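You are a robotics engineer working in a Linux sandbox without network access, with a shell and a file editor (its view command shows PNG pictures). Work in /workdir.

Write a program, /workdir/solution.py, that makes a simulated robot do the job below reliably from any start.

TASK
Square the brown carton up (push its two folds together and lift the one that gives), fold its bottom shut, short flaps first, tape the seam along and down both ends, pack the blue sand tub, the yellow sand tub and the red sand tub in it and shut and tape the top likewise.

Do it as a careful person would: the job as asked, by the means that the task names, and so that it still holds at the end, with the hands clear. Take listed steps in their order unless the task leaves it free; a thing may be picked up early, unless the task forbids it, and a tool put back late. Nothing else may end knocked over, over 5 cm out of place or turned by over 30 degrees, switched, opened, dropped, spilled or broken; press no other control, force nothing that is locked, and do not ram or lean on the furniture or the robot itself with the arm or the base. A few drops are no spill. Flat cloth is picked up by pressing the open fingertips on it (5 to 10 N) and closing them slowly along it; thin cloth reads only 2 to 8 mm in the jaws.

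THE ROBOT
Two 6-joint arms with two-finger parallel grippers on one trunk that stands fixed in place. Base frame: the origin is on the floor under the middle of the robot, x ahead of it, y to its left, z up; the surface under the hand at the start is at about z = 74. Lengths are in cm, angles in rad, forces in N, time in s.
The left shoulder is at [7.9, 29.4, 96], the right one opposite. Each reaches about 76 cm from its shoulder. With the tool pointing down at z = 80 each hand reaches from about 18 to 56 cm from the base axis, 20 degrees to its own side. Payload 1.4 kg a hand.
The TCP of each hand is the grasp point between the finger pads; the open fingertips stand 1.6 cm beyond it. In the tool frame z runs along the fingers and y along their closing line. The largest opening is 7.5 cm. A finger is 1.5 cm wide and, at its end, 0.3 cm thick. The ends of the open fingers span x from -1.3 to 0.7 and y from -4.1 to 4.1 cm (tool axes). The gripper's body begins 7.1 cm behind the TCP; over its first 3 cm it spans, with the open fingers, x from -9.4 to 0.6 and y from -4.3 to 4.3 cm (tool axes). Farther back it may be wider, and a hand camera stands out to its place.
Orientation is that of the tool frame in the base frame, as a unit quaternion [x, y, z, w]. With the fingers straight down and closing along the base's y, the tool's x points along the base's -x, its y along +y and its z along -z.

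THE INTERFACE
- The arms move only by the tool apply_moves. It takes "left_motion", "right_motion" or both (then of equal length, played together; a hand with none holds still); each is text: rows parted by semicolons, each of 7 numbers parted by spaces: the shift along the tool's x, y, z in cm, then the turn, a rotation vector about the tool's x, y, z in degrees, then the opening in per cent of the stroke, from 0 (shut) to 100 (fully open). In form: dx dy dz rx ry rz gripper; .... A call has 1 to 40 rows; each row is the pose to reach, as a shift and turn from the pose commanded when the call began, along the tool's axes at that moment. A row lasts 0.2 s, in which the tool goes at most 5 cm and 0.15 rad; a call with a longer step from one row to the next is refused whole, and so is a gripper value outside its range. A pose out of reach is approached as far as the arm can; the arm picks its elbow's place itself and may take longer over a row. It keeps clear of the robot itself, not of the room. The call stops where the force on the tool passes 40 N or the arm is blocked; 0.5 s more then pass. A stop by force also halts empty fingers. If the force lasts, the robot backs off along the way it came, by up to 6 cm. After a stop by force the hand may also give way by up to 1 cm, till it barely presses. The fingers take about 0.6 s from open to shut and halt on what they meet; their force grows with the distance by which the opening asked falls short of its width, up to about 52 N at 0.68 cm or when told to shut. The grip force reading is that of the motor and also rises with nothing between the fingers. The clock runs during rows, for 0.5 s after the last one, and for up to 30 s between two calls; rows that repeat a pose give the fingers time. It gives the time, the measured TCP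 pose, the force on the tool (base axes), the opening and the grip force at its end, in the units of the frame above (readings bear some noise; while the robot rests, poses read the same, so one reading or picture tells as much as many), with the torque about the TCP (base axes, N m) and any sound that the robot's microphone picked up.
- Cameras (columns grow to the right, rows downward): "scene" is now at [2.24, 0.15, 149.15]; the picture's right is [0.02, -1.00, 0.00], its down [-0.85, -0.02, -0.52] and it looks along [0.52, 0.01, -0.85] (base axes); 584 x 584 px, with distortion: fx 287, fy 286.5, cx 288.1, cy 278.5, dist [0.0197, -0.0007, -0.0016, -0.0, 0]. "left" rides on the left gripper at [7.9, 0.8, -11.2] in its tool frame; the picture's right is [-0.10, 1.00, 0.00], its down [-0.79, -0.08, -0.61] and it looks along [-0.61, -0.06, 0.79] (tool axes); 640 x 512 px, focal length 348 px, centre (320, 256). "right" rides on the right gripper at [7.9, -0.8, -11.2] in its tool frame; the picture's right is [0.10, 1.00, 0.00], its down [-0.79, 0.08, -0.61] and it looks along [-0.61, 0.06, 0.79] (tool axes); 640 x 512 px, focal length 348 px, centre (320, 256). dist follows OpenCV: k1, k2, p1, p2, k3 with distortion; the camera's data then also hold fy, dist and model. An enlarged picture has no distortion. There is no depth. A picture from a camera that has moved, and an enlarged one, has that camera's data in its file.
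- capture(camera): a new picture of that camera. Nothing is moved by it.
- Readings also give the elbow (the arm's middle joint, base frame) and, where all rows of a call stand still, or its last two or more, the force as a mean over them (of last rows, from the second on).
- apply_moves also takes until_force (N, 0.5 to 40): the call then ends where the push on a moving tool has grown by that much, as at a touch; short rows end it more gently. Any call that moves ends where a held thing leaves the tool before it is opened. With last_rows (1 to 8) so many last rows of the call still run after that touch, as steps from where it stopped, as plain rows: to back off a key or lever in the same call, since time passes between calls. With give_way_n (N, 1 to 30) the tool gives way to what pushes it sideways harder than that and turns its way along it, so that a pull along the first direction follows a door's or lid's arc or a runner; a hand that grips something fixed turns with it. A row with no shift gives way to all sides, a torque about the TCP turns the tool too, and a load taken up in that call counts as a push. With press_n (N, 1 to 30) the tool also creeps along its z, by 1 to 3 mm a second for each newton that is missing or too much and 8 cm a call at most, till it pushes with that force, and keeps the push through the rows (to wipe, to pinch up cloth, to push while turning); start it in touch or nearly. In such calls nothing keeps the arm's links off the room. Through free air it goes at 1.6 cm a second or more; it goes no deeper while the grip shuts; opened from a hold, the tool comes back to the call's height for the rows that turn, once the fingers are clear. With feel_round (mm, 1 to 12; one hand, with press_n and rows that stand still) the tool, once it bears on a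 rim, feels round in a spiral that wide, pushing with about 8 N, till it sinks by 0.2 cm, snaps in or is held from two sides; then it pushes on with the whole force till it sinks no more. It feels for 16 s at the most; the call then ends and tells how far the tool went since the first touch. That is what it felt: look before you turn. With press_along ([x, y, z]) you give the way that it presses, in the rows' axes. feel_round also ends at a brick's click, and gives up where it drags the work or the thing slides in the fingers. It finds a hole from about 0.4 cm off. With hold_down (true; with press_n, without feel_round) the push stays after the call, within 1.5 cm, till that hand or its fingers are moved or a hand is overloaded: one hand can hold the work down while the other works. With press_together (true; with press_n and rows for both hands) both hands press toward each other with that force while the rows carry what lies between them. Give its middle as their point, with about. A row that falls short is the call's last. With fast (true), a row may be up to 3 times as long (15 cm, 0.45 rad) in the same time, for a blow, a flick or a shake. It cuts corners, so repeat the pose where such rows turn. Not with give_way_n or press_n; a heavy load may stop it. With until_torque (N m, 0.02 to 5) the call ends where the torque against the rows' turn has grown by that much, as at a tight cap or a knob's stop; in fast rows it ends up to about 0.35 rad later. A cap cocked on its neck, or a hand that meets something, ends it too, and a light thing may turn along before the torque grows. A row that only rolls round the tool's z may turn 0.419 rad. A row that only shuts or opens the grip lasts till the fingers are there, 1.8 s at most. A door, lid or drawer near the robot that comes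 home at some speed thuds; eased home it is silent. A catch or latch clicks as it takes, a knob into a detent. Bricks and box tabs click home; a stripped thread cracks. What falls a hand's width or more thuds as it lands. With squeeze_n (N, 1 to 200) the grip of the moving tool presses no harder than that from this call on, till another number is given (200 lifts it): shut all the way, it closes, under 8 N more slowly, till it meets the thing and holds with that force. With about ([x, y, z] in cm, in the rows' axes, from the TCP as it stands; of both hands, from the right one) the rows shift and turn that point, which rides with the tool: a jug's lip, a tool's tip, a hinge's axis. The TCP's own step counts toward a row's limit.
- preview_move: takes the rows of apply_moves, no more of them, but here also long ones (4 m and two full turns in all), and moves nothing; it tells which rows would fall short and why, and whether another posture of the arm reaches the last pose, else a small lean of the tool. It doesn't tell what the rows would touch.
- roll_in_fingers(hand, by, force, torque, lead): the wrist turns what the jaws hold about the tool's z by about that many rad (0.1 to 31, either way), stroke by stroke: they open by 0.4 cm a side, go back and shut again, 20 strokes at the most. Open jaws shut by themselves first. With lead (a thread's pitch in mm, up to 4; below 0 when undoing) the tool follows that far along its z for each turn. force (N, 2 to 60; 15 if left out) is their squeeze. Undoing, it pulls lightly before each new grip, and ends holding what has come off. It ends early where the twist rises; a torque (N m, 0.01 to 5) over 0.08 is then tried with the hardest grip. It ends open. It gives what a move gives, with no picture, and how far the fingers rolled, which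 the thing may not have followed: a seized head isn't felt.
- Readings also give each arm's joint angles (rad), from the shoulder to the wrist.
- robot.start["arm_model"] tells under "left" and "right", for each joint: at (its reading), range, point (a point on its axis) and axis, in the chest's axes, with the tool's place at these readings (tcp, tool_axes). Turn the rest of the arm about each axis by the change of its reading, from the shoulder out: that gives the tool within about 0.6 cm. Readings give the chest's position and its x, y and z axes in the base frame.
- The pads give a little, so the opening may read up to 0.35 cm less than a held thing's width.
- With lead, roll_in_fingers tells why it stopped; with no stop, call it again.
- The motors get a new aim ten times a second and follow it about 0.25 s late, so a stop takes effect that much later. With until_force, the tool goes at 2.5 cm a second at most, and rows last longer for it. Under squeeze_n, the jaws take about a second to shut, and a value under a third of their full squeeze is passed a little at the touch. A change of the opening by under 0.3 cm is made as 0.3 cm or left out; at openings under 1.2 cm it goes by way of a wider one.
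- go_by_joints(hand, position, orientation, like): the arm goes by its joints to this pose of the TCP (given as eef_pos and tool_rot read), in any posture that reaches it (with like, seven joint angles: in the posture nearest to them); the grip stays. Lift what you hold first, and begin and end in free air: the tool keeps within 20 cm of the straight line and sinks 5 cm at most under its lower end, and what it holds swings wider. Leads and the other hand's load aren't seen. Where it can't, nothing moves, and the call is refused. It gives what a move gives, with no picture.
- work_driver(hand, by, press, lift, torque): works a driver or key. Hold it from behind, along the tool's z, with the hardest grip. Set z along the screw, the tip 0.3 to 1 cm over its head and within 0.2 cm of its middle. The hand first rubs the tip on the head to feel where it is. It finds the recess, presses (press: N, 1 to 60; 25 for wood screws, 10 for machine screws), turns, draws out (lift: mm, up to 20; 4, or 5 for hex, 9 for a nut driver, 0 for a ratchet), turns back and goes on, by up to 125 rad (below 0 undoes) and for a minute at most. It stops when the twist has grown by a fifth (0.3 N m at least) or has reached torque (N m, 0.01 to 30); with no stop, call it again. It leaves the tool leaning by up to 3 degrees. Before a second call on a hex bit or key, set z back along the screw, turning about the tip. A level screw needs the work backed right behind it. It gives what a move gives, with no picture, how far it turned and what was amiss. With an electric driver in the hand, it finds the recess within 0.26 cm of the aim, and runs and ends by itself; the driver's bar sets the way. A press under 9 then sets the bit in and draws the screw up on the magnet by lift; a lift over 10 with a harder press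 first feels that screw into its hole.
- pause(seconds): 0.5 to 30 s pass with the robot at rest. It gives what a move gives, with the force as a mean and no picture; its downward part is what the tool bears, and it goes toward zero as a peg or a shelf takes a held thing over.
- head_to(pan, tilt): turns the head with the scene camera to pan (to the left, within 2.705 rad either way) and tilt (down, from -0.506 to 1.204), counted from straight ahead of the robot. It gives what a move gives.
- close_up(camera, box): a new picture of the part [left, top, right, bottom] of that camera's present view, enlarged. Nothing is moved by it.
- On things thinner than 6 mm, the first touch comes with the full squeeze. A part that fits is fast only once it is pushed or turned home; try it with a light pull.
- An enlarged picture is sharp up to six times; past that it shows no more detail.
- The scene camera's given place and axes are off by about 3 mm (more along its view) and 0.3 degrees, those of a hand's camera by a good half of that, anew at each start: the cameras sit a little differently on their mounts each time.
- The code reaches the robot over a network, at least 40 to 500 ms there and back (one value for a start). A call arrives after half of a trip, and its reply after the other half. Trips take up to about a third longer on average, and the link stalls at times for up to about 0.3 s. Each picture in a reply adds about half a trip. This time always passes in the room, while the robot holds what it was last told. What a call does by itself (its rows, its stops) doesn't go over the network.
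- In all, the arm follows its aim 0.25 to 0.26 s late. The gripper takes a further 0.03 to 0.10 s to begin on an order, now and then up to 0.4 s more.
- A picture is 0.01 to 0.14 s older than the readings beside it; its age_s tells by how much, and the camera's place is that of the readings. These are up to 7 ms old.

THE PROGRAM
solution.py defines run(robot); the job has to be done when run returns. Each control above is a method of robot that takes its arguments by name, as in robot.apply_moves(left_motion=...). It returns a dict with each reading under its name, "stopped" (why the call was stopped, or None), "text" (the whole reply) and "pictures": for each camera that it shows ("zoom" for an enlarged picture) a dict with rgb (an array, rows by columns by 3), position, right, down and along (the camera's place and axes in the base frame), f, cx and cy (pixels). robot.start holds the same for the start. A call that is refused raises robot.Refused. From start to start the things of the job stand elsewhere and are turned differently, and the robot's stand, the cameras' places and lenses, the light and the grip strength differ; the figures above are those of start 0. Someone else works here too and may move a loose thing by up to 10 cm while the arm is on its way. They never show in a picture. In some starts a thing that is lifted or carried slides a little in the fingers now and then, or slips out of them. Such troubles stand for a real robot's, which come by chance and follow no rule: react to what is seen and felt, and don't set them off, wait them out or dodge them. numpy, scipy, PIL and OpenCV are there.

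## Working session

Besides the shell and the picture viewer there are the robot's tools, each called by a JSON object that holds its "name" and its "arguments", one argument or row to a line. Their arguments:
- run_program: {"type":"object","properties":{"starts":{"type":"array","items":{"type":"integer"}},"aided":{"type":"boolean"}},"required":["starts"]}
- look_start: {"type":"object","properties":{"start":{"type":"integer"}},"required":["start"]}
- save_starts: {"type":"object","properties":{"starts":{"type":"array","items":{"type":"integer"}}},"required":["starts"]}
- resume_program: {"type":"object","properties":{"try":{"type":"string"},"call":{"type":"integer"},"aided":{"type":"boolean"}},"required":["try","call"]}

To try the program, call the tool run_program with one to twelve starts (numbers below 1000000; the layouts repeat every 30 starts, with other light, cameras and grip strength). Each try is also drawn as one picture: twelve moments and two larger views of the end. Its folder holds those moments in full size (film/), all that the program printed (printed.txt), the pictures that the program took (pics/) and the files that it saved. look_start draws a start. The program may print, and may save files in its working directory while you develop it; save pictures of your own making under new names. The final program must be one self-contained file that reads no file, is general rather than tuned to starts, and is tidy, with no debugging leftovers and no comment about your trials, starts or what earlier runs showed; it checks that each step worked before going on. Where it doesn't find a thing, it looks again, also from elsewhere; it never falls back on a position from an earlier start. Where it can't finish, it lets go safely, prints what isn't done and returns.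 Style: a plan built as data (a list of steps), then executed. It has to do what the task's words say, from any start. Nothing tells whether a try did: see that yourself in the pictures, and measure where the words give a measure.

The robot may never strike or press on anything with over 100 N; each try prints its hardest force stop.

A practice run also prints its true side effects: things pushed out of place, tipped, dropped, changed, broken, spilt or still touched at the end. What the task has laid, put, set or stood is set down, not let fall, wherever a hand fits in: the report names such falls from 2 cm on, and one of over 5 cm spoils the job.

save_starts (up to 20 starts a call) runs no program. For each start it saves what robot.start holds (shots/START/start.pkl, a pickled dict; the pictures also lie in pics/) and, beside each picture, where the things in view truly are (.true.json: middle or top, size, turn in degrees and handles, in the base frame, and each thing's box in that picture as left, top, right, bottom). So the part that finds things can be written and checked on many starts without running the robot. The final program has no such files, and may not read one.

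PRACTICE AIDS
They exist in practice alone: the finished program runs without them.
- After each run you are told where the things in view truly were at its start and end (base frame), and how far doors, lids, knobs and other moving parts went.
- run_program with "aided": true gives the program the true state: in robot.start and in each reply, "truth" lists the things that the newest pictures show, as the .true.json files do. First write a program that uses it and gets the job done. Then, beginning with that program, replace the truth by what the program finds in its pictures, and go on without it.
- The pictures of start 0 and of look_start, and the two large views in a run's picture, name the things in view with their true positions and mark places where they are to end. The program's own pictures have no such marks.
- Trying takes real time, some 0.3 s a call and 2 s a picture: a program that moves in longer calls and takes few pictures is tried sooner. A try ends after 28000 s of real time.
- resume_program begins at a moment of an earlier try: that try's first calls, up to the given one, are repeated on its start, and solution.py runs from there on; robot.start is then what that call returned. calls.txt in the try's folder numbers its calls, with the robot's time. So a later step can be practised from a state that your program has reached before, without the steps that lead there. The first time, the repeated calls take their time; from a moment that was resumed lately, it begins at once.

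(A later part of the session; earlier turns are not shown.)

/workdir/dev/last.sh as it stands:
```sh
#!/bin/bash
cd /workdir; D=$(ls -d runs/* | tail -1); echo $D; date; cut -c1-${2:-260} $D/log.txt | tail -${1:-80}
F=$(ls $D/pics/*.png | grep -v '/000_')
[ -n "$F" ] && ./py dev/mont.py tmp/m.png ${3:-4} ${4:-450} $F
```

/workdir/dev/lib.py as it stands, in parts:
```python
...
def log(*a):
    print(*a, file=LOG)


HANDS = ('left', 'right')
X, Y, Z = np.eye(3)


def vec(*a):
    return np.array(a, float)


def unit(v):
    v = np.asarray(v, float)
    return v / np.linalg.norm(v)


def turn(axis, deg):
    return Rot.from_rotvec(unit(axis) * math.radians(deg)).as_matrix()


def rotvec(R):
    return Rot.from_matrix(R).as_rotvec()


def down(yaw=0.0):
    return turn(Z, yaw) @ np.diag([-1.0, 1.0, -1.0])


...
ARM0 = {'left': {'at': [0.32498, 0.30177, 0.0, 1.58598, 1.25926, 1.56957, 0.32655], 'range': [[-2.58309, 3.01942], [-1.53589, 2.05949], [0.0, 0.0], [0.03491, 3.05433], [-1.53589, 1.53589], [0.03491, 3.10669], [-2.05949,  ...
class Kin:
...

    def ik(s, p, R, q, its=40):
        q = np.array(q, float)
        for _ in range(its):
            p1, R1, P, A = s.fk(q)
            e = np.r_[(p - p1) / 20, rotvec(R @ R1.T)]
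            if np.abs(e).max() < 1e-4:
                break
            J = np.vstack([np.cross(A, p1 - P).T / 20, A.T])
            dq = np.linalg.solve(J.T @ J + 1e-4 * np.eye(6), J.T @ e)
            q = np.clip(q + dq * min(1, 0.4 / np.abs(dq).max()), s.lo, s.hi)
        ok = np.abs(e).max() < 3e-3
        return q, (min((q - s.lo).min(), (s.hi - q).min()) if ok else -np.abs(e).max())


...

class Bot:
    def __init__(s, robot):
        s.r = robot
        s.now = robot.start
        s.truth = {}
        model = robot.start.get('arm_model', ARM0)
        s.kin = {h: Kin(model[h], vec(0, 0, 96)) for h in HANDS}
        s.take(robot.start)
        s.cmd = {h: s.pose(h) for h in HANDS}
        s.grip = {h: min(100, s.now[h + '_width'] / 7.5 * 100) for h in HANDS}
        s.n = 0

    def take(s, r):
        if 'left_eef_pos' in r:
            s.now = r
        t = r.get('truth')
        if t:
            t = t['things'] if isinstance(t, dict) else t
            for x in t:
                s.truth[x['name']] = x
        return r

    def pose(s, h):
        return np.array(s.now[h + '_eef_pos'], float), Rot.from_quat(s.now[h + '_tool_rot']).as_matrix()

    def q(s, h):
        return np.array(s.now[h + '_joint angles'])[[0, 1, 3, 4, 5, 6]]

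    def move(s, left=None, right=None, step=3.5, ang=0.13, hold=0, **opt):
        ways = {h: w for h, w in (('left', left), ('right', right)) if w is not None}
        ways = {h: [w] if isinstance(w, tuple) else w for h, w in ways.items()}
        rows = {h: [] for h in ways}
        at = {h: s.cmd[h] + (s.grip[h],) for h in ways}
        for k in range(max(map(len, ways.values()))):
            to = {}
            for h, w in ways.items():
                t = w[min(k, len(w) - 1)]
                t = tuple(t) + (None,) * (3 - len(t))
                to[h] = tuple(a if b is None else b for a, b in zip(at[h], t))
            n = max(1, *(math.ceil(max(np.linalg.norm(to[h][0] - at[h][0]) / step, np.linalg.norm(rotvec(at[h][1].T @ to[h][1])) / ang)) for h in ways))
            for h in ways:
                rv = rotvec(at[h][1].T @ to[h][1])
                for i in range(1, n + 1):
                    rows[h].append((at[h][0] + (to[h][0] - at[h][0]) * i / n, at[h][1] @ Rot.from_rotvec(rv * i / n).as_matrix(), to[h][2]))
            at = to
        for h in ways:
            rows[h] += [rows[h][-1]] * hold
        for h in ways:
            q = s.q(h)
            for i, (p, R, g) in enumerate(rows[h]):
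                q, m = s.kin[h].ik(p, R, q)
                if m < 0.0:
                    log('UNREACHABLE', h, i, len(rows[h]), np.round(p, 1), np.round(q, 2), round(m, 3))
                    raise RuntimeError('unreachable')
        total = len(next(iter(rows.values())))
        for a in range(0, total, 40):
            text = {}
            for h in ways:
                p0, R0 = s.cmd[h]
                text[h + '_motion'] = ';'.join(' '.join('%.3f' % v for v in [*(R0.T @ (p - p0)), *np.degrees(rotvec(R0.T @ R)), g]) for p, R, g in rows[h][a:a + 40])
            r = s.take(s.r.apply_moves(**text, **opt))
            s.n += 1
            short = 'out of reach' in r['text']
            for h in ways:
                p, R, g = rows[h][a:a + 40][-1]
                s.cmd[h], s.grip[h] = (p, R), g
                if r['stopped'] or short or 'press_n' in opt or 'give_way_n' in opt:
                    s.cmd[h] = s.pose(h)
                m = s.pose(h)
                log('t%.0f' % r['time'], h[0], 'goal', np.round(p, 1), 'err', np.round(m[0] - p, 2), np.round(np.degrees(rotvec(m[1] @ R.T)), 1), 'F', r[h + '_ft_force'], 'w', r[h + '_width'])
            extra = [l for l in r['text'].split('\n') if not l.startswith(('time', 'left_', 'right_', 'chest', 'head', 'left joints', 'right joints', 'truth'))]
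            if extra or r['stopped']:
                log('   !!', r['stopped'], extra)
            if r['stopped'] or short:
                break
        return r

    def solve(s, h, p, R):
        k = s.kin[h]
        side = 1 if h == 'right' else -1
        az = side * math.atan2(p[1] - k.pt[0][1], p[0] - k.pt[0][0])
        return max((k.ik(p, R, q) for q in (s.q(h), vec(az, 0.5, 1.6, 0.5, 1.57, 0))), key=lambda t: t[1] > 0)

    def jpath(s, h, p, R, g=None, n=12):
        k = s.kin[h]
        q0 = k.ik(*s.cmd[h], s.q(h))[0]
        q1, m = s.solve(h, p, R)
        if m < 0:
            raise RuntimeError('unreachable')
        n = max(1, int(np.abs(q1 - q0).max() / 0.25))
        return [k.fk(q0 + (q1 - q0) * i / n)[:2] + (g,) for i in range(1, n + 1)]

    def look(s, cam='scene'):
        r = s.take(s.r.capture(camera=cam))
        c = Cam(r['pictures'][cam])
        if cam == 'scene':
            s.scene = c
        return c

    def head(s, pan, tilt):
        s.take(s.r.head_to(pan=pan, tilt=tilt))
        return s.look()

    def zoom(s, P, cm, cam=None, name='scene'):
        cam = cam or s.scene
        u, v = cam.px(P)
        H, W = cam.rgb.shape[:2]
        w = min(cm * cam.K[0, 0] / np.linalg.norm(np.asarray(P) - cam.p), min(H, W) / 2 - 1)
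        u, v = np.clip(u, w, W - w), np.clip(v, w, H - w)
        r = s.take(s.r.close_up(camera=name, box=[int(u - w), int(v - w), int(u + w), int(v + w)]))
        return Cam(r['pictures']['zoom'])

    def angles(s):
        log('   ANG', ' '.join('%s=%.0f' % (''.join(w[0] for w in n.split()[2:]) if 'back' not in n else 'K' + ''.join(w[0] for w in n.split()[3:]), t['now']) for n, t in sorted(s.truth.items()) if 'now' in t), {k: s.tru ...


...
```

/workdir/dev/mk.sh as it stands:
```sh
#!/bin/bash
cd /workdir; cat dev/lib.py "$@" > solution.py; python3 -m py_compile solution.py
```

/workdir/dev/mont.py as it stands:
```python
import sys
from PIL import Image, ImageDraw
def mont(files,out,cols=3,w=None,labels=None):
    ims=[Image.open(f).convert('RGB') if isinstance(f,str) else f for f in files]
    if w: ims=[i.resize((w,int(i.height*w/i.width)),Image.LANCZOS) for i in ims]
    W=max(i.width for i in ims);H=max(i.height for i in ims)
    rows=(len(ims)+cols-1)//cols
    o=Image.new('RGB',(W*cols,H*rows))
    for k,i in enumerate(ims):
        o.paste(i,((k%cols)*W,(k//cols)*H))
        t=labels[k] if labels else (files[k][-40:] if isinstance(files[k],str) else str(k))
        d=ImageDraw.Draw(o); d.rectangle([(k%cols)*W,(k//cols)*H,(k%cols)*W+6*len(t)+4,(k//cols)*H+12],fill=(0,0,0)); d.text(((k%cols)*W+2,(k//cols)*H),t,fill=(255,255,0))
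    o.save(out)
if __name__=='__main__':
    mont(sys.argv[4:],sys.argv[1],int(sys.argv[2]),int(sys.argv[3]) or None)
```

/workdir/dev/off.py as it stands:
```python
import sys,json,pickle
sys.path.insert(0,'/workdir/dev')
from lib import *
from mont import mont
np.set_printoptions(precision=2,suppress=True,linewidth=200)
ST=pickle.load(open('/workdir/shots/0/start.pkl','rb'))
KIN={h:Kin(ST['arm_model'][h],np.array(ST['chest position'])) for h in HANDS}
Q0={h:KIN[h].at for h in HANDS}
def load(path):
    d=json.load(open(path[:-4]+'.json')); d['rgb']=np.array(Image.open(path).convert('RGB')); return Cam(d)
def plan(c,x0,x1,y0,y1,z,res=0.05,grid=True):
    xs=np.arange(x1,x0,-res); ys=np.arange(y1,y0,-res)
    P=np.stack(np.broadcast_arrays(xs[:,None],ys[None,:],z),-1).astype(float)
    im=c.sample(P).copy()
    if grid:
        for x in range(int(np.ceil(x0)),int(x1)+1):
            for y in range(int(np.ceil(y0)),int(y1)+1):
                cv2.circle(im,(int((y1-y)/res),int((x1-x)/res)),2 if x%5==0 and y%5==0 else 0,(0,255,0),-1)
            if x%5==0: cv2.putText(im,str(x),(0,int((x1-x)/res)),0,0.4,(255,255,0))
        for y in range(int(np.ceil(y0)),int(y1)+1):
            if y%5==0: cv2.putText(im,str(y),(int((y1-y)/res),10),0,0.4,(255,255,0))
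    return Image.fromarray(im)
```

```bash
cd /workdir
cat > tmp/b2.py <<'E'
from off import *
res=pickle.load(open('tmp/calres.pkl','rb'))
C={(28,'left'):[0.2,0.1,-0.2,6.8,-0.5,0.6,2.3,0,-0.6],(28,'right'):[0.5,-0.3,1.3,1.6,1.3,-3,1,-0.1,0.3],(5,'left'):[0.6,0.5,0.6,2.8,2.7,-1.1,1.2,0.6,0.5],(5,'right'):[-0.3,-0.7,1.2,1.6,-1.4,-2.3,1.4,0.3,-0.1],(3,'left'):[-0.2,0.4,0.3,-2.5,0.2,-4.3,-0.7,0.2,0.3],(3,'right'):[0.8,-0.8,0.9,-0.1,2.8,1.8,0.6,0.9,-0.3]}
for (st,h),c in C.items():
    k=Kin(res[st][1][h],vec(0,0,96)); c=np.array(c)
    print(st,h,k.p0,k.fk(k.at+np.radians(c[:6]))[0]+c[6:]-k.p0, k.pt[0])
D=pickle.load(open('runs/009_start28/cal.pkl','rb'))
for h,cd,q,pose,cmd in D['views'][::3]:
    k=Kin(D['model'][h],vec(0,0,96)); print(h,k.fk(q)[0]-pose[0],np.degrees(rotvec(k.fk(q)[1]@pose[1].T)),'track',pose[0]-cmd[0],np.degrees(q-k.ik(*cmd,q)[0]))
E
./py tmp/b2.py
./py - <<'E'
s=open('dev/lib.py').read()
a=s.index('class Bot:'); b=s.index('    def look(s')
new='''class Bot:
    def __init__(s, robot, cal=None):
        s.r = robot
        s.now = robot.start
        s.truth = {}
        model = robot.start.get('arm_model', ARM0)
        s.kin = {h: Kin(model[h], vec(0, 0, 96)) for h in HANDS}
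        s.dq = {h: np.radians(cal[h][:6]) if cal else np.zeros(6) for h in HANDS}
        s.dp = {h: np.array(cal[h][6:9]) if cal else np.zeros(3) for h in HANDS}
        s.load = {h: None for h in HANDS}
        s.take(robot.start)
        s.cmd, s.aim = {}, {}
        for h in HANDS:
            s.sync(h)
        s.grip = {h: min(100, s.now[h + '_width'] / 7.5 * 100) for h in HANDS}

    def take(s, r):
        if 'left_eef_pos' in r:
            s.now = r
        for x in r.get('truth') or []:
            s.truth[x['name']] = x
        return r

    def read(s, h):
        return np.array(s.now[h + '_eef_pos'], float), Rot.from_quat(s.now[h + '_tool_rot']).as_matrix()

    def q(s, h):
        return s.kin[h].ik(*s.read(h), np.array(s.now[h + '_joint angles'])[[0, 1, 3, 4, 5, 6]])[0]

    def fk(s, h, q):
        p, R = s.kin[h].fk(q + s.dq[h])[:2]
        return p + s.dp[h], R

    def ik(s, h, p, R, q):
        return s.kin[h].ik(p - s.dp[h], R, q, s.dq[h])

    def pose(s, h):
        return s.fk(h, s.q(h))

    def sag(s, h, q):
        if s.load[h] is None:
            return np.zeros(6)
        p, R, P, A = s.kin[h].fk(q)
        return np.cross(p + R @ s.load[h][1] - P, -Z * s.load[h][0] / 100).__mul__(A).sum(1) / STIFF

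    def sync(s, h):
        q = s.q(h)
        s.cmd[h] = s.read(h)
        s.aim[h] = s.fk(h, q + s.sag(h, q))

    def move(s, left=None, right=None, step=3.5, ang=0.12, hold=0, **opt):
        ways = {h: w for h, w in (('left', left), ('right', right)) if w is not None}
        ways = {h: [w] if isinstance(w, tuple) else w for h, w in ways.items()}
        rows = {h: [] for h in ways}
        at = {h: s.aim[h] + (s.grip[h],) for h in ways}
        for k in range(max(map(len, ways.values()))):
            to = {}
            for h, w in ways.items():
                t = w[min(k, len(w) - 1)]
                t = tuple(t) + (None,) * (3 - len(t))
                to[h] = tuple(a if b is None else b for a, b in zip(at[h], t))
            n = max(1, *(math.ceil(max(np.linalg.norm(to[h][0] - at[h][0]) / step, np.linalg.norm(rotvec(at[h][1].T @ to[h][1])) / ang)) for h in ways))
            for h in ways:
                rv = rotvec(at[h][1].T @ to[h][1])
                for i in range(1, n + 1):
                    rows[h].append((at[h][0] + (to[h][0] - at[h][0]) * i / n, at[h][1] @ Rot.from_rotvec(rv * i / n).as_matrix(), to[h][2]))
            at = to
        cmds = {}
        for h in ways:
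            rows[h] += [rows[h][-1]] * hold
            q, cmds[h] = s.q(h), []
            for i, (p, R, g) in enumerate(rows[h]):
                q, m = s.ik(h, p, R, q)
                if m < 0.0:
                    log('UNREACHABLE', h, i, len(rows[h]), np.round(p, 1), np.round(q, 2), round(m, 3))
                    raise RuntimeError('unreachable')
                cmds[h].append(s.kin[h].fk(np.clip(q - s.sag(h, q), s.kin[h].lo + 0.01, s.kin[h].hi - 0.01))[:2] + (g,))
        total = len(next(iter(rows.values())))
        for a in range(0, total, 40):
            text = {}
            for h in ways:
                p0, R0 = s.cmd[h]
                text[h + '_motion'] = ';'.join(' '.join('%.3f' % v for v in [*(R0.T @ (p - p0)), *np.degrees(rotvec(R0.T @ R)), g]) for p, R, g in cmds[h][a:a + 40])
            r = s.take(s.r.apply_moves(**text, **opt))
            short = 'out of reach' in r['text']
            for h in ways:
                p, R, g = rows[h][a:a + 40][-1]
                s.cmd[h], s.aim[h], s.grip[h] = cmds[h][a:a + 40][-1][:2], (p, R), g
                if r['stopped'] or short or 'press_n' in opt or 'give_way_n' in opt:
                    s.sync(h)
                m = s.pose(h)
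                log('t%.0f' % r['time'], h[0], 'goal', np.round(p, 1), 'err', np.round(m[0] - p, 1), np.round(np.degrees(rotvec(m[1] @ R.T)), 0), 'F', np.round(r[h + '_ft_force']), 'w', r[h + '_width'])
            extra = [l for l in r['text'].split('\\n') if not l.startswith(('time', 'left_', 'right_', 'chest', 'head', 'left joints', 'right joints', 'truth'))]
            if extra or r['stopped']:
                log('   !!', r['stopped'], extra)
            if r['stopped'] or short:
                break
        return r

    def solve(s, h, p, R):
        k = s.kin[h]
        side = 1 if h == 'right' else -1
        az = side * math.atan2(p[1] - k.pt[0][1], p[0] - k.pt[0][0])
        return max((s.ik(h, p, R, q) for q in (s.q(h), vec(az, 0.5, 1.6, 0.5, 1.57, 0))), key=lambda t: t[1] > 0)

    def jpath(s, h, p, R, g=None):
        q0 = s.ik(h, *s.aim[h], s.q(h))[0]
        q1, m = s.solve(h, p, R)
        if m < 0:
            log('UNREACHABLE j', h, np.round(p, 1), np.round(q1, 2))
            raise RuntimeError('unreachable')
        n = max(1, int(np.abs(q1 - q0).max() / 0.25))
        return [s.fk(h, q0 + (q1 - q0) * i / n) + (g,) for i in range(1, n + 1)]

'''
s=s[:a]+new+s[b:]
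s=s.replace("def ik(s, p, R, q, its=40):","def ik(s, p, R, q, dq=0.0, its=40):").replace("p1, R1, P, A = s.fk(q)\n            e =","p1, R1, P, A = s.fk(q + dq)\n            e =")
s=s.replace("X, Y, Z = np.eye(3)","X, Y, Z = np.eye(3)\nSTIFF = np.array([80.0, 80, 80, 10, 10, 10])\nCAL28 = dict(left=[0.2,0.1,-0.2,6.8,-0.5,0.6,2.3,0,-0.6], right=[0.5,-0.3,1.3,1.6,1.3,-3,1,-0.1,0.3])")
open('dev/lib.py','w').write(s)
E
cat > tmp/e.py <<'E'


def run(robot):
    b = Bot(robot, CAL28)
    t = b.truth['brown carton left wall']
    w = -unit(vec(*t['axis'][:2], 0)); u = np.cross(w, Z); O = vec(*t['centre'][:2], 74) + 3.45 * u
    yaw = math.degrees(math.atan2(w[1], w[0]))
    RL = turn(u, 15) @ turn(w, -15) @ down(yaw); RR = turn(u, 25) @ turn(w, 30) @ down(yaw)
    RL2 = turn(u, 15) @ turn(w, -48) @ down(yaw)
    tipL = vec(0, 0, 1.6); tipR = vec(0, -3.75, 1.6)
    b.head(-0.4, 1.0)
    PL = O - 12.5 * u; PR = O + 27.5 * u
    b.move(left=(at(PL + 10 * Z, RL, tipL), RL, 0), right=(at(PR + 8 * Z, RR, tipR), RR, 100))
    b.move(left=(at(PL - 0.3 * Z, RL, tipL), RL), right=(at(PR - 0.3 * Z, RR, tipR), RR), step=1.5)
    PL = O - 10.3 * u; PR = O + 24 * u
    b.move(left=(at(PL - 0.1 * Z, RL, tipL), RL), right=(at(PR + 0.0 * Z, RR, tipR), RR), step=0.7)
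    b.look('right'); b.angles()
    C = O + 11 * u + 0.2 * Z
    Q = vec(0, -3.75, 1)
    def arc(a, r=13.0):
        return (at(C + r * (math.cos(math.radians(a)) * u + math.sin(math.radians(a)) * Z), RR, Q), RR)
    a0 = 0
    for a1 in (10, 20, 45, 70, 90, 110):
        b.move(right=[arc(a) for a in np.arange(a0 + 5, a1 + 1, 5)], step=1.0)
        a0 = a1
        b.angles()
        if a1 == 45:
            C = C + 6 * u; PL = PL + 6 * u
            b.move(left=(at(PL + 0.2 * Z, RL, tipL), RL), right=arc(45), step=1.5)
            b.move(left=(at(PL - 0.3 * Z, RL2, tipL), RL2))
        if a1 in (20, 70, 110):
            b.zoom(O + 7 * u, 28); b.angles()
    b.move(right=[arc(90, 15), arc(70, 17), arc(60, 20)], step=1.5)
    b.zoom(O + 7 * u, 28); b.angles()
    b.take(robot.pause(seconds=10)); b.angles()
E
dev/mk.sh tmp/e.py
```

```text
28 left [26.94 45.08 96.73] [ 0.07 -1.62  0.04] [ 6.   30.   91.91]
28 right [ 35.97 -16.33  95.26] [-0.12 -0.88  0.09] [  6.   -30.    91.91]
5 left [ 27.53  18.92 101.65] [0.17 1.71 0.28] [ 6.   30.   91.91]
5 right [26.46 -6.4  99.31] [ 0.39 -0.49 -0.02] [  6.   -30.    91.91]
3 left [33.85 50.92 95.33] [-0.03  1.17 -0.16] [ 6.   30.   91.91]
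3 right [ 30.4  -13.65 100.49] [ 0.47  0.5  -0.36] [  6.   -30.    91.91]
right [-0.03 -0.    0.01] [-0.03  0.06  0.06] track [-0.22  0.35 -0.04] [ 0.53  0.32 -0.44  0.54 -0.33  0.43]
right [ 0.03 -0.05  0.01] [-0.03 -0.08 -0.07] track [0.01 0.03 0.09] [-0.16  0.23 -0.41  0.43 -0.04 -0.09]
right [-0.01 -0.02 -0.01] [-0.01  0.    0.02] track [0.14 0.11 0.11] [-0.    0.47 -0.65  0.33  0.02 -0.09]
right [-0.02 -0.01 -0.02] [ 0.06  0.06 -0.06] track [-0.04  0.09 -0.17] [ 0.19  0.22  0.14 -0.09  0.1   0.15]
right [-0.01 -0.03 -0.01] [-0.06 -0.01 -0.02] track [-0.12 -0.19  0.11] [-0.19 -1.04  1.24 -0.69 -0.26 -0.48]
right [ 0.02 -0.02  0.01] [-0.04 -0.12  0.12] track [-0.22 -0.04 -0.16] [-0.23 -0.58  1.1  -0.97  0.16 -0.11]
right [ 0.03 -0.02 -0.01] [-0.1   0.07  0.05] track [ 0.05 -0.03 -0.06] [ 0.24  0.13 -0.21 -0.14  0.25 -0.07]
right [0.02 0.03 0.04] [-0.06 -0.11 -0.03] track [-0.13  0.   -0.37] [ 0.02  0.35  0.31 -0.21 -0.12 -0.39]
left [-0.02 -0.01 -0.03] [ 0.05 -0.02 -0.03] track [-0.09 -0.29  0.11] [ 0.29  0.43 -0.87  0.32 -0.17  0.04]
left [0.03 0.   0.01] [-0.   -0.08  0.03] track [ 0.06  0.14 -0.17] [-0.37  0.28 -0.04  0.06 -0.28  0.08]
left [0.01 0.   0.04] [-0.04 -0.04  0.13] track [-0.02  0.21 -0.21] [-0.16  0.1   0.09  0.28  0.07  0.16]
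left [ 0.03 -0.03 -0.  ] [ 0.01 -0.05 -0.09] track [-0.06  0.15 -0.13] [-0.04  0.24 -0.17  0.46  0.1   0.19]
left [-0.03 -0.    0.06] [-0.   -0.   -0.05] track [-0.01  0.15  0.11] [-0.22 -0.29  0.23  0.1  -0.34 -0.44]
left [ 0.03  0.04 -0.  ] [ 0.03  0.   -0.  ] track [ 0.16 -0.29  0.3 ] [-0.18  0.32 -1.23  0.83 -0.51 -0.14]
left [-0.01 -0.01  0.01] [-0.03  0.05  0.01] track [ 0.01 -0.19 -0.12] [ 0.4  -0.18  0.33 -0.89  0.31  0.82]
```

{"name": "run_program", "arguments": {
  "starts": [28],
  "aided": true
}}

```text
start 28: the program crashed; ended at 2 s after 2 calls; force stops 0; side effects: none; picture: runs/010_start28/film.png
truly, at the start (base frame, cm): brown carton middle [51.5, -16.0, 74.2], turned -90.0 degrees; blue sand tub middle [49.5, 13.7, 76.5], turned -109.0 degrees; brown carton inside top [47.0, -16.0, 81.8], turned -90.0 degrees; yellow sand tub middle [52.3, 4.3, 76.5], turned -71.0 degrees; red sand tub middle [58.5, 12.0, 76.5], turned -102.0 degrees; brown carton left bottom flap middle [43.0, -12.5, 74.8], turned to 0.0 degrees (shut 90.0, open 0.0); brown carton front bottom flap middle [42.6, -16.0, 74.2], turned to 0.0 degrees (shut 90.0, open 0.0); brown carton back bottom flap middle [42.6, -31.0, 75.1], turned to 0.0 degrees (shut 90.0, open 0.0); brown carton left wall middle [51.5, -12.5, 74.8], turned to 2.0 degrees (shut 90.0, open 0.0); brown carton back wall middle [51.5, -31.0, 75.1], turned to 178.0 degrees (shut 90.0, open 0.0); brown carton left top flap middle [60.0, -12.5, 74.8], turned to 0.0 degrees (shut 90.0, open 0.0); brown carton front top flap middle [60.4, -16.0, 74.2], turned to 0.0 degrees (shut 90.0, open 0.0); folded yellow t-shirt middle [51.8, 35.8, 77.1], turned -89.0 degrees; folded yellow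 t-shirt middle [52.9, 35.1, 75.0], turned -91.0 degrees; brown carton back top flap middle [60.4, -31.0, 75.1], turned to 0.0 degrees (shut 90.0, open 0.0); order tray middle [53.5, 9.0, 74.6], turned -90.0 degrees
truly, at the end (base frame, cm): brown carton middle [51.5, -16.0, 74.2], turned -90.0 degrees; blue sand tub middle [49.5, 13.7, 76.5], turned -109.0 degrees; brown carton inside top [47.0, -16.0, 81.8], turned -90.0 degrees; yellow sand tub middle [52.3, 4.3, 76.5], turned -71.0 degrees; red sand tub middle [58.5, 12.0, 76.5], turned -102.0 degrees; brown carton left bottom flap middle [43.0, -12.5, 74.8], turned to 0.0 degrees (shut 90.0, open 0.0); brown carton front bottom flap middle [42.6, -16.0, 74.2], turned to 0.0 degrees (shut 90.0, open 0.0); brown carton back bottom flap middle [42.6, -31.0, 75.1], turned to 0.0 degrees (shut 90.0, open 0.0); brown carton left wall middle [51.5, -12.5, 74.8], turned to 2.0 degrees (shut 90.0, open 0.0); brown carton back wall middle [51.5, -31.0, 75.1], turned to 178.0 degrees (shut 90.0, open 0.0); brown carton left top flap middle [60.0, -12.5, 74.8], turned to 0.0 degrees (shut 90.0, open 0.0); brown carton front top flap middle [60.4, -16.0, 74.2], turned to 0.0 degrees (shut 90.0, open 0.0); folded yellow t-shirt middle [51.8, 35.8, 77.1], turned -89.0 degrees; folded yellow t-shirt middle [52.9, 35.1, 75.0], turned -91.0 degrees; brown carton back top flap middle [60.4, -31.0, 75.1], turned to 0.0 degrees (shut 90.0, open 0.0); order tray middle [53.5, 9.0, 74.6], turned -90.0 degrees
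truly, parts that move: brown carton left bottom flap turns from 90 (shut) to 0 (open) degrees: 0 at the start, 0 to 0 on the way, 0 at the end; brown carton front bottom flap turns from 90 (shut) to 0 (open) degrees: 0 at the start, 0 to 0 on the way, 0 at the end; brown carton back bottom flap turns from 90 (shut) to 0 (open) degrees: 0 at the start, 0 to 0 on the way, 0 at the end; brown carton left wall turns from 90 (shut) to 0 (open) degrees: 2 at the start, 2 to 2 on the way, 2 at the end; brown carton back wall turns from 90 (shut) to 0 (open) degrees: 178 at the start, 178 to 178 on the way, 178 at the end; brown carton left top flap turns from 90 (shut) to 0 (open) degrees: 0 at the start, 0 to 0 on the way, 0 at the end; brown carton front top flap turns from 90 (shut) to 0 (open) degrees: 0 at the start, 0 to 0 on the way, 0 at the end; brown carton back top flap turns from 90 (shut) to 0 (open) degrees: 0 at the start, 0 to 0 on the way, 0 at the end
Traceback (most recent call last):
  File "solution.py", line 270, in run
    b.move(left=(at(PL + 10 * Z, RL, tipL), RL, 0), right=(at(PR + 8 * Z, RR, tipR), RR, 100))
    ~~~~~~^^^^^^^^^^^^^^^^^^^^^^^^^^^^^^^^^^^^^^^^^^^^^^^^^^^^^^^^^^^^^^^^^^^^^^^^^^^^^^^^^^^^
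  File "solution.py", line 193, in move
    raise RuntimeError('unreachable')
RuntimeError: unreachable
```

```bash
/workdir/dev/last.sh 80 200 3 450
```

```text
runs/010_start28
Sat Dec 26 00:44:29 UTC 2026
UNREACHABLE left 0 12 [31.2 21.1 95.6] [-2.22 -1.17  2.52  1.1   1.64 -0.26] -2.218
```

View /workdir/tmp/m.png

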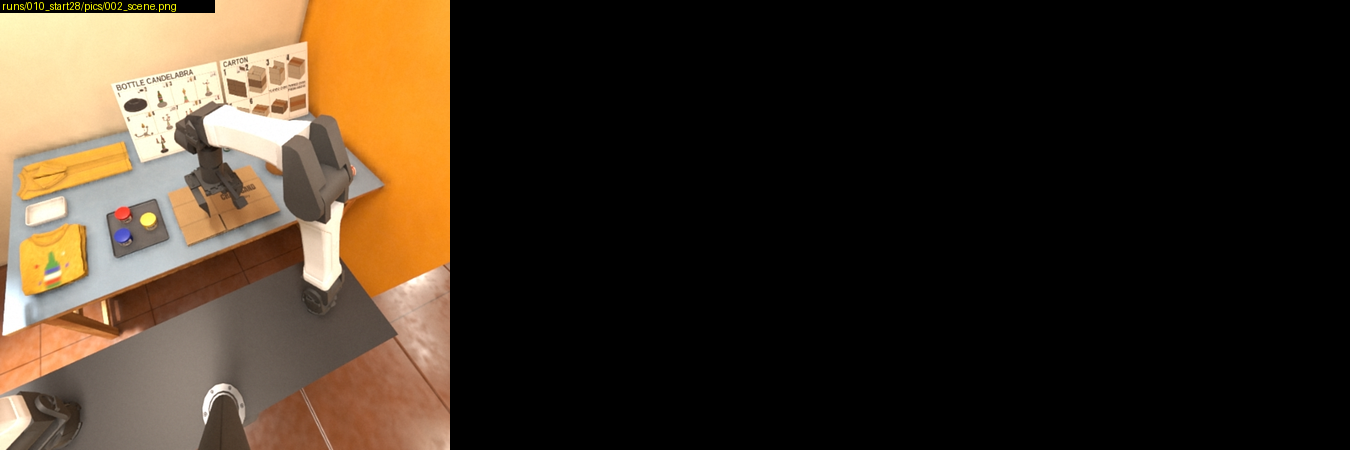

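```bash
cd /workdir && cat dev/lib.py && cat tmp/e.py && cat dev/mk.sh dev/last.sh && ls runs | tail -5
```

```text
import math, pickle
import numpy as np
import cv2
from scipy.spatial.transform import Rotation as Rot
from PIL import Image

LOG = open('log.txt', 'a', buffering=1) if __name__ != 'lib' else None


def log(*a):
    print(*a, file=LOG)


HANDS = ('left', 'right')
X, Y, Z = np.eye(3)
STIFF = np.array([80.0, 80, 80, 10, 10, 10])
CAL28 = dict(left=[0.2,0.1,-0.2,6.8,-0.5,0.6,2.3,0,-0.6], right=[0.5,-0.3,1.3,1.6,1.3,-3,1,-0.1,0.3])


def vec(*a):
    return np.array(a, float)


def unit(v):
    v = np.asarray(v, float)
    return v / np.linalg.norm(v)


def turn(axis, deg):
    return Rot.from_rotvec(unit(axis) * math.radians(deg)).as_matrix()


def rotvec(R):
    return Rot.from_matrix(R).as_rotvec()


def down(yaw=0.0):
    return turn(Z, yaw) @ np.diag([-1.0, 1.0, -1.0])


def frame(z, y):
    z = unit(z)
    y = unit(np.asarray(y, float) - z * np.dot(y, z))
    return np.column_stack([np.cross(y, z), y, z])


ARM0 = {'left': {'at': [0.32498, 0.30177, 0.0, 1.58598, 1.25926, 1.56957, 0.32655], 'range': [[-2.58309, 3.01942], [-1.53589, 2.05949], [0.0, 0.0], [0.03491, 3.05433], [-1.53589, 1.53589], [0.03491, 3.10669], [-2.05949, 2.05949]], 'point': [[6.0, 30.0, -4.09], [7.89, 29.36, 0.0], [7.89, 29.36, 0.0], [15.33, 26.85, 25.21], [39.16, 18.82, 23.27], [42.87, 17.58, 15.85], [39.11, 18.84, 12.34]], 'axis': [[0.0, 0.0, -1.0], [0.3194, 0.9476, 0.0], [0.0, 0.0, 0.0], [0.3194, 0.9476, 0.0], [0.3194, 0.9476, 0.0], [0.9476, -0.3193, -0.0055], [0.0055, -0.0006, 1.0]], 'slides': [False, False, False, False, False, False, False], 'tcp': [34.63, 18.84, -0.74], 'tool_axes': [[-1.0, -0.0014, 0.0055], [-0.0014, 1.0, 0.0006], [-0.0055, 0.0006, -1.0]]}, 'right': {'at': [0.59376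, 0.36722, 0.0, 1.49767, 1.27531, 1.56678, 0.59446], 'range': [[-2.58309, 3.01942], [-1.53589, 2.05949], [0.0, 0.0], [0.03491, 3.05433], [-1.53589, 1.53589], [0.03491, 3.10669], [-2.05949, 2.05949]], 'point': [[6.0, -30.0, -4.09], [7.66, -28.88, 0.0], [7.66, -28.88, 0.0], [15.51, -23.58, 24.64], [36.39, -9.48, 23.28], [39.67, -7.27, 15.89], [36.39, -9.47, 12.35]], 'axis': [[0.0, 0.0, 1.0], [-0.5595, 0.8288, 0.0], [0.0, 0.0, 0.0], [-0.5595, 0.8288, 0.0], [-0.5595, 0.8288, 0.0], [-0.8288, -0.5595, -0.0015], [-0.001, 0.0042, -1.0]], 'slides': [False, False, False, False, False, False, False], 'tcp': [31.98, -9.41, -0.74], 'tool_axes': [[-1.0, 0.0007, 0.001], [0.0007, 1.0, 0.0042], [-0.001, 0.0042, -1.0]]}}


class Kin:
    def __init__(s, model, chest):
        keep = [i for i, a in enumerate(model['axis']) if np.linalg.norm(a) > 0.5]
        s.keep = keep
        s.at = np.array(model['at'])[keep]
        s.lo, s.hi = np.array(model['range'])[keep].T
        s.pt = np.array(model['point'])[keep] + chest
        s.ax = np.array([unit(model['axis'][i]) for i in keep])
        s.p0 = np.array(model['tcp']) + chest
        s.R0 = Rot.from_matrix(np.array(model['tool_axes']).T).as_matrix()
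        s.K = [np.array([[0, -a[2], a[1]], [a[2], 0, -a[0]], [-a[1], a[0], 0]]) for a in s.ax]

    def fk(s, q):
        R, t, P, A = np.eye(3), np.zeros(3), [], []
        for K, a, p, d in zip(s.K, s.ax, s.pt, q - s.at):
            P.append(R @ p + t)
            A.append(R @ a)
            Ri = np.eye(3) + math.sin(d) * K + (1 - math.cos(d)) * K @ K
            t = t + R @ (p - Ri @ p)
            R = R @ Ri
        return R @ s.p0 + t, R @ s.R0, np.array(P), np.array(A)

    def ik(s, p, R, q, dq=0.0, its=40):
        q = np.array(q, float)
        for _ in range(its):
            p1, R1, P, A = s.fk(q + dq)
            e = np.r_[(p - p1) / 20, rotvec(R @ R1.T)]
            if np.abs(e).max() < 1e-4:
                break
            J = np.vstack([np.cross(A, p1 - P).T / 20, A.T])
            dq = np.linalg.solve(J.T @ J + 1e-4 * np.eye(6), J.T @ e)
            q = np.clip(q + dq * min(1, 0.4 / np.abs(dq).max()), s.lo, s.hi)
        ok = np.abs(e).max() < 3e-3
        return q, (min((q - s.lo).min(), (s.hi - q).min()) if ok else -np.abs(e).max())


class Cam:
    def __init__(s, pic):
        s.rgb = pic.get('rgb')
        s.p = np.array(pic['position'], float)
        s.R = np.array([pic['right'], pic['down'], pic['along']], float)
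        s.K = np.array([[pic['f'], 0, pic['cx']], [0, pic.get('fy', pic['f']), pic['cy']], [0, 0, 1]], float)
        s.dist = np.array(pic.get('dist', np.zeros(5)), float)

    def px(s, P):
        P = np.asarray(P, float)
        c = (P - s.p) @ s.R.T
        x, y = c[..., 0] / c[..., 2], c[..., 1] / c[..., 2]
        k1, k2, p1, p2, k3 = s.dist
        r2 = x * x + y * y
        g = 1 + r2 * (k1 + r2 * (k2 + r2 * k3))
        x, y = x * g + 2 * p1 * x * y + p2 * (r2 + 2 * x * x), y * g + p1 * (r2 + 2 * y * y) + 2 * p2 * x * y
        return np.stack([s.K[0, 0] * x + s.K[0, 2], s.K[1, 1] * y + s.K[1, 2]], -1)

    def ray(s, uv):
        uv = np.asarray(uv, float)
        n = cv2.undistortPoints(uv.reshape(-1, 1, 2), s.K, s.dist).reshape(-1, 2)
        return (np.c_[n, np.ones(len(n))] @ s.R).reshape(uv.shape[:-1] + (3,))

    def on_plane(s, uv, point, normal=Z):
        d = s.ray(uv)
        return s.p + d * (np.dot(np.asarray(point) - s.p, normal) / (d @ normal))[..., None]

    def sample(s, P):
        uv = s.px(P).astype(np.float32)
        return cv2.remap(s.rgb, uv[..., 0], uv[..., 1], cv2.INTER_LINEAR)


class Bot:
    def __init__(s, robot, cal=None):
        s.r = robot
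        s.now = robot.start
        s.truth = {}
        model = robot.start.get('arm_model', ARM0)
        s.kin = {h: Kin(model[h], vec(0, 0, 96)) for h in HANDS}
        s.dq = {h: np.radians(cal[h][:6]) if cal else np.zeros(6) for h in HANDS}
        s.dp = {h: np.array(cal[h][6:9]) if cal else np.zeros(3) for h in HANDS}
        s.load = {h: None for h in HANDS}
        s.take(robot.start)
        s.cmd, s.aim = {}, {}
        for h in HANDS:
            s.sync(h)
        s.grip = {h: min(100, s.now[h + '_width'] / 7.5 * 100) for h in HANDS}

    def take(s, r):
        if 'left_eef_pos' in r:
            s.now = r
        for x in r.get('truth') or []:
            s.truth[x['name']] = x
        return r

    def read(s, h):
        return np.array(s.now[h + '_eef_pos'], float), Rot.from_quat(s.now[h + '_tool_rot']).as_matrix()

    def q(s, h):
        return s.kin[h].ik(*s.read(h), np.array(s.now[h + '_joint angles'])[[0, 1, 3, 4, 5, 6]])[0]

    def fk(s, h, q):
        p, R = s.kin[h].fk(q + s.dq[h])[:2]
        return p + s.dp[h], R

    def ik(s, h, p, R, q):
        return s.kin[h].ik(p - s.dp[h], R, q, s.dq[h])

    def pose(s, h):
        return s.fk(h, s.q(h))

    def sag(s, h, q):
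        if s.load[h] is None:
            return np.zeros(6)
        p, R, P, A = s.kin[h].fk(q)
        return np.cross(p + R @ s.load[h][1] - P, -Z * s.load[h][0] / 100).__mul__(A).sum(1) / STIFF

    def sync(s, h):
        q = s.q(h)
        s.cmd[h] = s.read(h)
        s.aim[h] = s.fk(h, q + s.sag(h, q))

    def move(s, left=None, right=None, step=3.5, ang=0.12, hold=0, **opt):
        ways = {h: w for h, w in (('left', left), ('right', right)) if w is not None}
        ways = {h: [w] if isinstance(w, tuple) else w for h, w in ways.items()}
        rows = {h: [] for h in ways}
        at = {h: s.aim[h] + (s.grip[h],) for h in ways}
        for k in range(max(map(len, ways.values()))):
            to = {}
            for h, w in ways.items():
                t = w[min(k, len(w) - 1)]
                t = tuple(t) + (None,) * (3 - len(t))
                to[h] = tuple(a if b is None else b for a, b in zip(at[h], t))
            n = max(1, *(math.ceil(max(np.linalg.norm(to[h][0] - at[h][0]) / step, np.linalg.norm(rotvec(at[h][1].T @ to[h][1])) / ang)) for h in ways))
            for h in ways:
                rv = rotvec(at[h][1].T @ to[h][1])
                for i in range(1, n + 1):
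                    rows[h].append((at[h][0] + (to[h][0] - at[h][0]) * i / n, at[h][1] @ Rot.from_rotvec(rv * i / n).as_matrix(), to[h][2]))
            at = to
        cmds = {}
        for h in ways:
            rows[h] += [rows[h][-1]] * hold
            q, cmds[h] = s.q(h), []
            for i, (p, R, g) in enumerate(rows[h]):
                q, m = s.ik(h, p, R, q)
                if m < 0.0:
                    log('UNREACHABLE', h, i, len(rows[h]), np.round(p, 1), np.round(q, 2), round(m, 3))
                    raise RuntimeError('unreachable')
                cmds[h].append(s.kin[h].fk(np.clip(q - s.sag(h, q), s.kin[h].lo + 0.01, s.kin[h].hi - 0.01))[:2] + (g,))
        total = len(next(iter(rows.values())))
        for a in range(0, total, 40):
            text = {}
            for h in ways:
                p0, R0 = s.cmd[h]
                text[h + '_motion'] = ';'.join(' '.join('%.3f' % v for v in [*(R0.T @ (p - p0)), *np.degrees(rotvec(R0.T @ R)), g]) for p, R, g in cmds[h][a:a + 40])
            r = s.take(s.r.apply_moves(**text, **opt))
            short = 'out of reach' in r['text']
            for h in ways:
                p, R, g = rows[h][a:a + 40][-1]
                s.cmd[h], s.aim[h], s.grip[h] = cmds[h][a:a + 40][-1][:2], (p, R), g
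                if r['stopped'] or short or 'press_n' in opt or 'give_way_n' in opt:
                    s.sync(h)
                m = s.pose(h)
                log('t%.0f' % r['time'], h[0], 'goal', np.round(p, 1), 'err', np.round(m[0] - p, 1), np.round(np.degrees(rotvec(m[1] @ R.T)), 0), 'F', np.round(r[h + '_ft_force']), 'w', r[h + '_width'])
            extra = [l for l in r['text'].split('\n') if not l.startswith(('time', 'left_', 'right_', 'chest', 'head', 'left joints', 'right joints', 'truth'))]
            if extra or r['stopped']:
                log('   !!', r['stopped'], extra)
            if r['stopped'] or short:
                break
        return r

    def solve(s, h, p, R):
        k = s.kin[h]
        side = 1 if h == 'right' else -1
        az = side * math.atan2(p[1] - k.pt[0][1], p[0] - k.pt[0][0])
        return max((s.ik(h, p, R, q) for q in (s.q(h), vec(az, 0.5, 1.6, 0.5, 1.57, 0))), key=lambda t: t[1] > 0)

    def jpath(s, h, p, R, g=None):
        q0 = s.ik(h, *s.aim[h], s.q(h))[0]
        q1, m = s.solve(h, p, R)
        if m < 0:
            log('UNREACHABLE j', h, np.round(p, 1), np.round(q1, 2))
            raise RuntimeError('unreachable')
        n = max(1, int(np.abs(q1 - q0).max() / 0.25))
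        return [s.fk(h, q0 + (q1 - q0) * i / n) + (g,) for i in range(1, n + 1)]

    def look(s, cam='scene'):
        r = s.take(s.r.capture(camera=cam))
        c = Cam(r['pictures'][cam])
        if cam == 'scene':
            s.scene = c
        return c

    def head(s, pan, tilt):
        s.take(s.r.head_to(pan=pan, tilt=tilt))
        return s.look()

    def zoom(s, P, cm, cam=None, name='scene'):
        cam = cam or s.scene
        u, v = cam.px(P)
        H, W = cam.rgb.shape[:2]
        w = min(cm * cam.K[0, 0] / np.linalg.norm(np.asarray(P) - cam.p), min(H, W) / 2 - 1)
        u, v = np.clip(u, w, W - w), np.clip(v, w, H - w)
        r = s.take(s.r.close_up(camera=name, box=[int(u - w), int(v - w), int(u + w), int(v + w)]))
        return Cam(r['pictures']['zoom'])

    def angles(s):
        log('   ANG', ' '.join('%s=%.0f' % (''.join(w[0] for w in n.split()[2:]) if 'back' not in n else 'K' + ''.join(w[0] for w in n.split()[3:]), t['now']) for n, t in sorted(s.truth.items()) if 'now' in t), {k: s.truth.get('brown carton', {}).get(k) for k in ('centre', 'yaw', 'tilt')})


def at(P, R, q):
    return P - R @ np.asarray(q, float)


def run(robot):
    b = Bot(robot, CAL28)
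    t = b.truth['brown carton left wall']
    w = -unit(vec(*t['axis'][:2], 0)); u = np.cross(w, Z); O = vec(*t['centre'][:2], 74) + 3.45 * u
    yaw = math.degrees(math.atan2(w[1], w[0]))
    RL = turn(u, 15) @ turn(w, -15) @ down(yaw); RR = turn(u, 25) @ turn(w, 30) @ down(yaw)
    RL2 = turn(u, 15) @ turn(w, -48) @ down(yaw)
    tipL = vec(0, 0, 1.6); tipR = vec(0, -3.75, 1.6)
    b.head(-0.4, 1.0)
    PL = O - 12.5 * u; PR = O + 27.5 * u
    b.move(left=(at(PL + 10 * Z, RL, tipL), RL, 0), right=(at(PR + 8 * Z, RR, tipR), RR, 100))
    b.move(left=(at(PL - 0.3 * Z, RL, tipL), RL), right=(at(PR - 0.3 * Z, RR, tipR), RR), step=1.5)
    PL = O - 10.3 * u; PR = O + 24 * u
    b.move(left=(at(PL - 0.1 * Z, RL, tipL), RL), right=(at(PR + 0.0 * Z, RR, tipR), RR), step=0.7)
    b.look('right'); b.angles()
    C = O + 11 * u + 0.2 * Z
    Q = vec(0, -3.75, 1)
    def arc(a, r=13.0):
        return (at(C + r * (math.cos(math.radians(a)) * u + math.sin(math.radians(a)) * Z), RR, Q), RR)
    a0 = 0
    for a1 in (10, 20, 45, 70, 90, 110):
        b.move(right=[arc(a) for a in np.arange(a0 + 5, a1 + 1, 5)], step=1.0)
        a0 = a1
        b.angles()
        if a1 == 45:
            C = C + 6 * u; PL = PL + 6 * u
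            b.move(left=(at(PL + 0.2 * Z, RL, tipL), RL), right=arc(45), step=1.5)
            b.move(left=(at(PL - 0.3 * Z, RL2, tipL), RL2))
        if a1 in (20, 70, 110):
            b.zoom(O + 7 * u, 28); b.angles()
    b.move(right=[arc(90, 15), arc(70, 17), arc(60, 20)], step=1.5)
    b.zoom(O + 7 * u, 28); b.angles()
    b.take(robot.pause(seconds=10)); b.angles()
#!/bin/bash
cd /workdir; cat dev/lib.py "$@" > solution.py; python3 -m py_compile solution.py
#!/bin/bash
cd /workdir; D=$(ls -d runs/* | tail -1); echo $D; date; cut -c1-${2:-260} $D/log.txt | tail -${1:-80}
F=$(ls $D/pics/*.png | grep -v '/000_')
[ -n "$F" ] && ./py dev/mont.py tmp/m.png ${3:-4} ${4:-450} $F
008_start28
009_start28
009_start3
009_start5
010_start28
```

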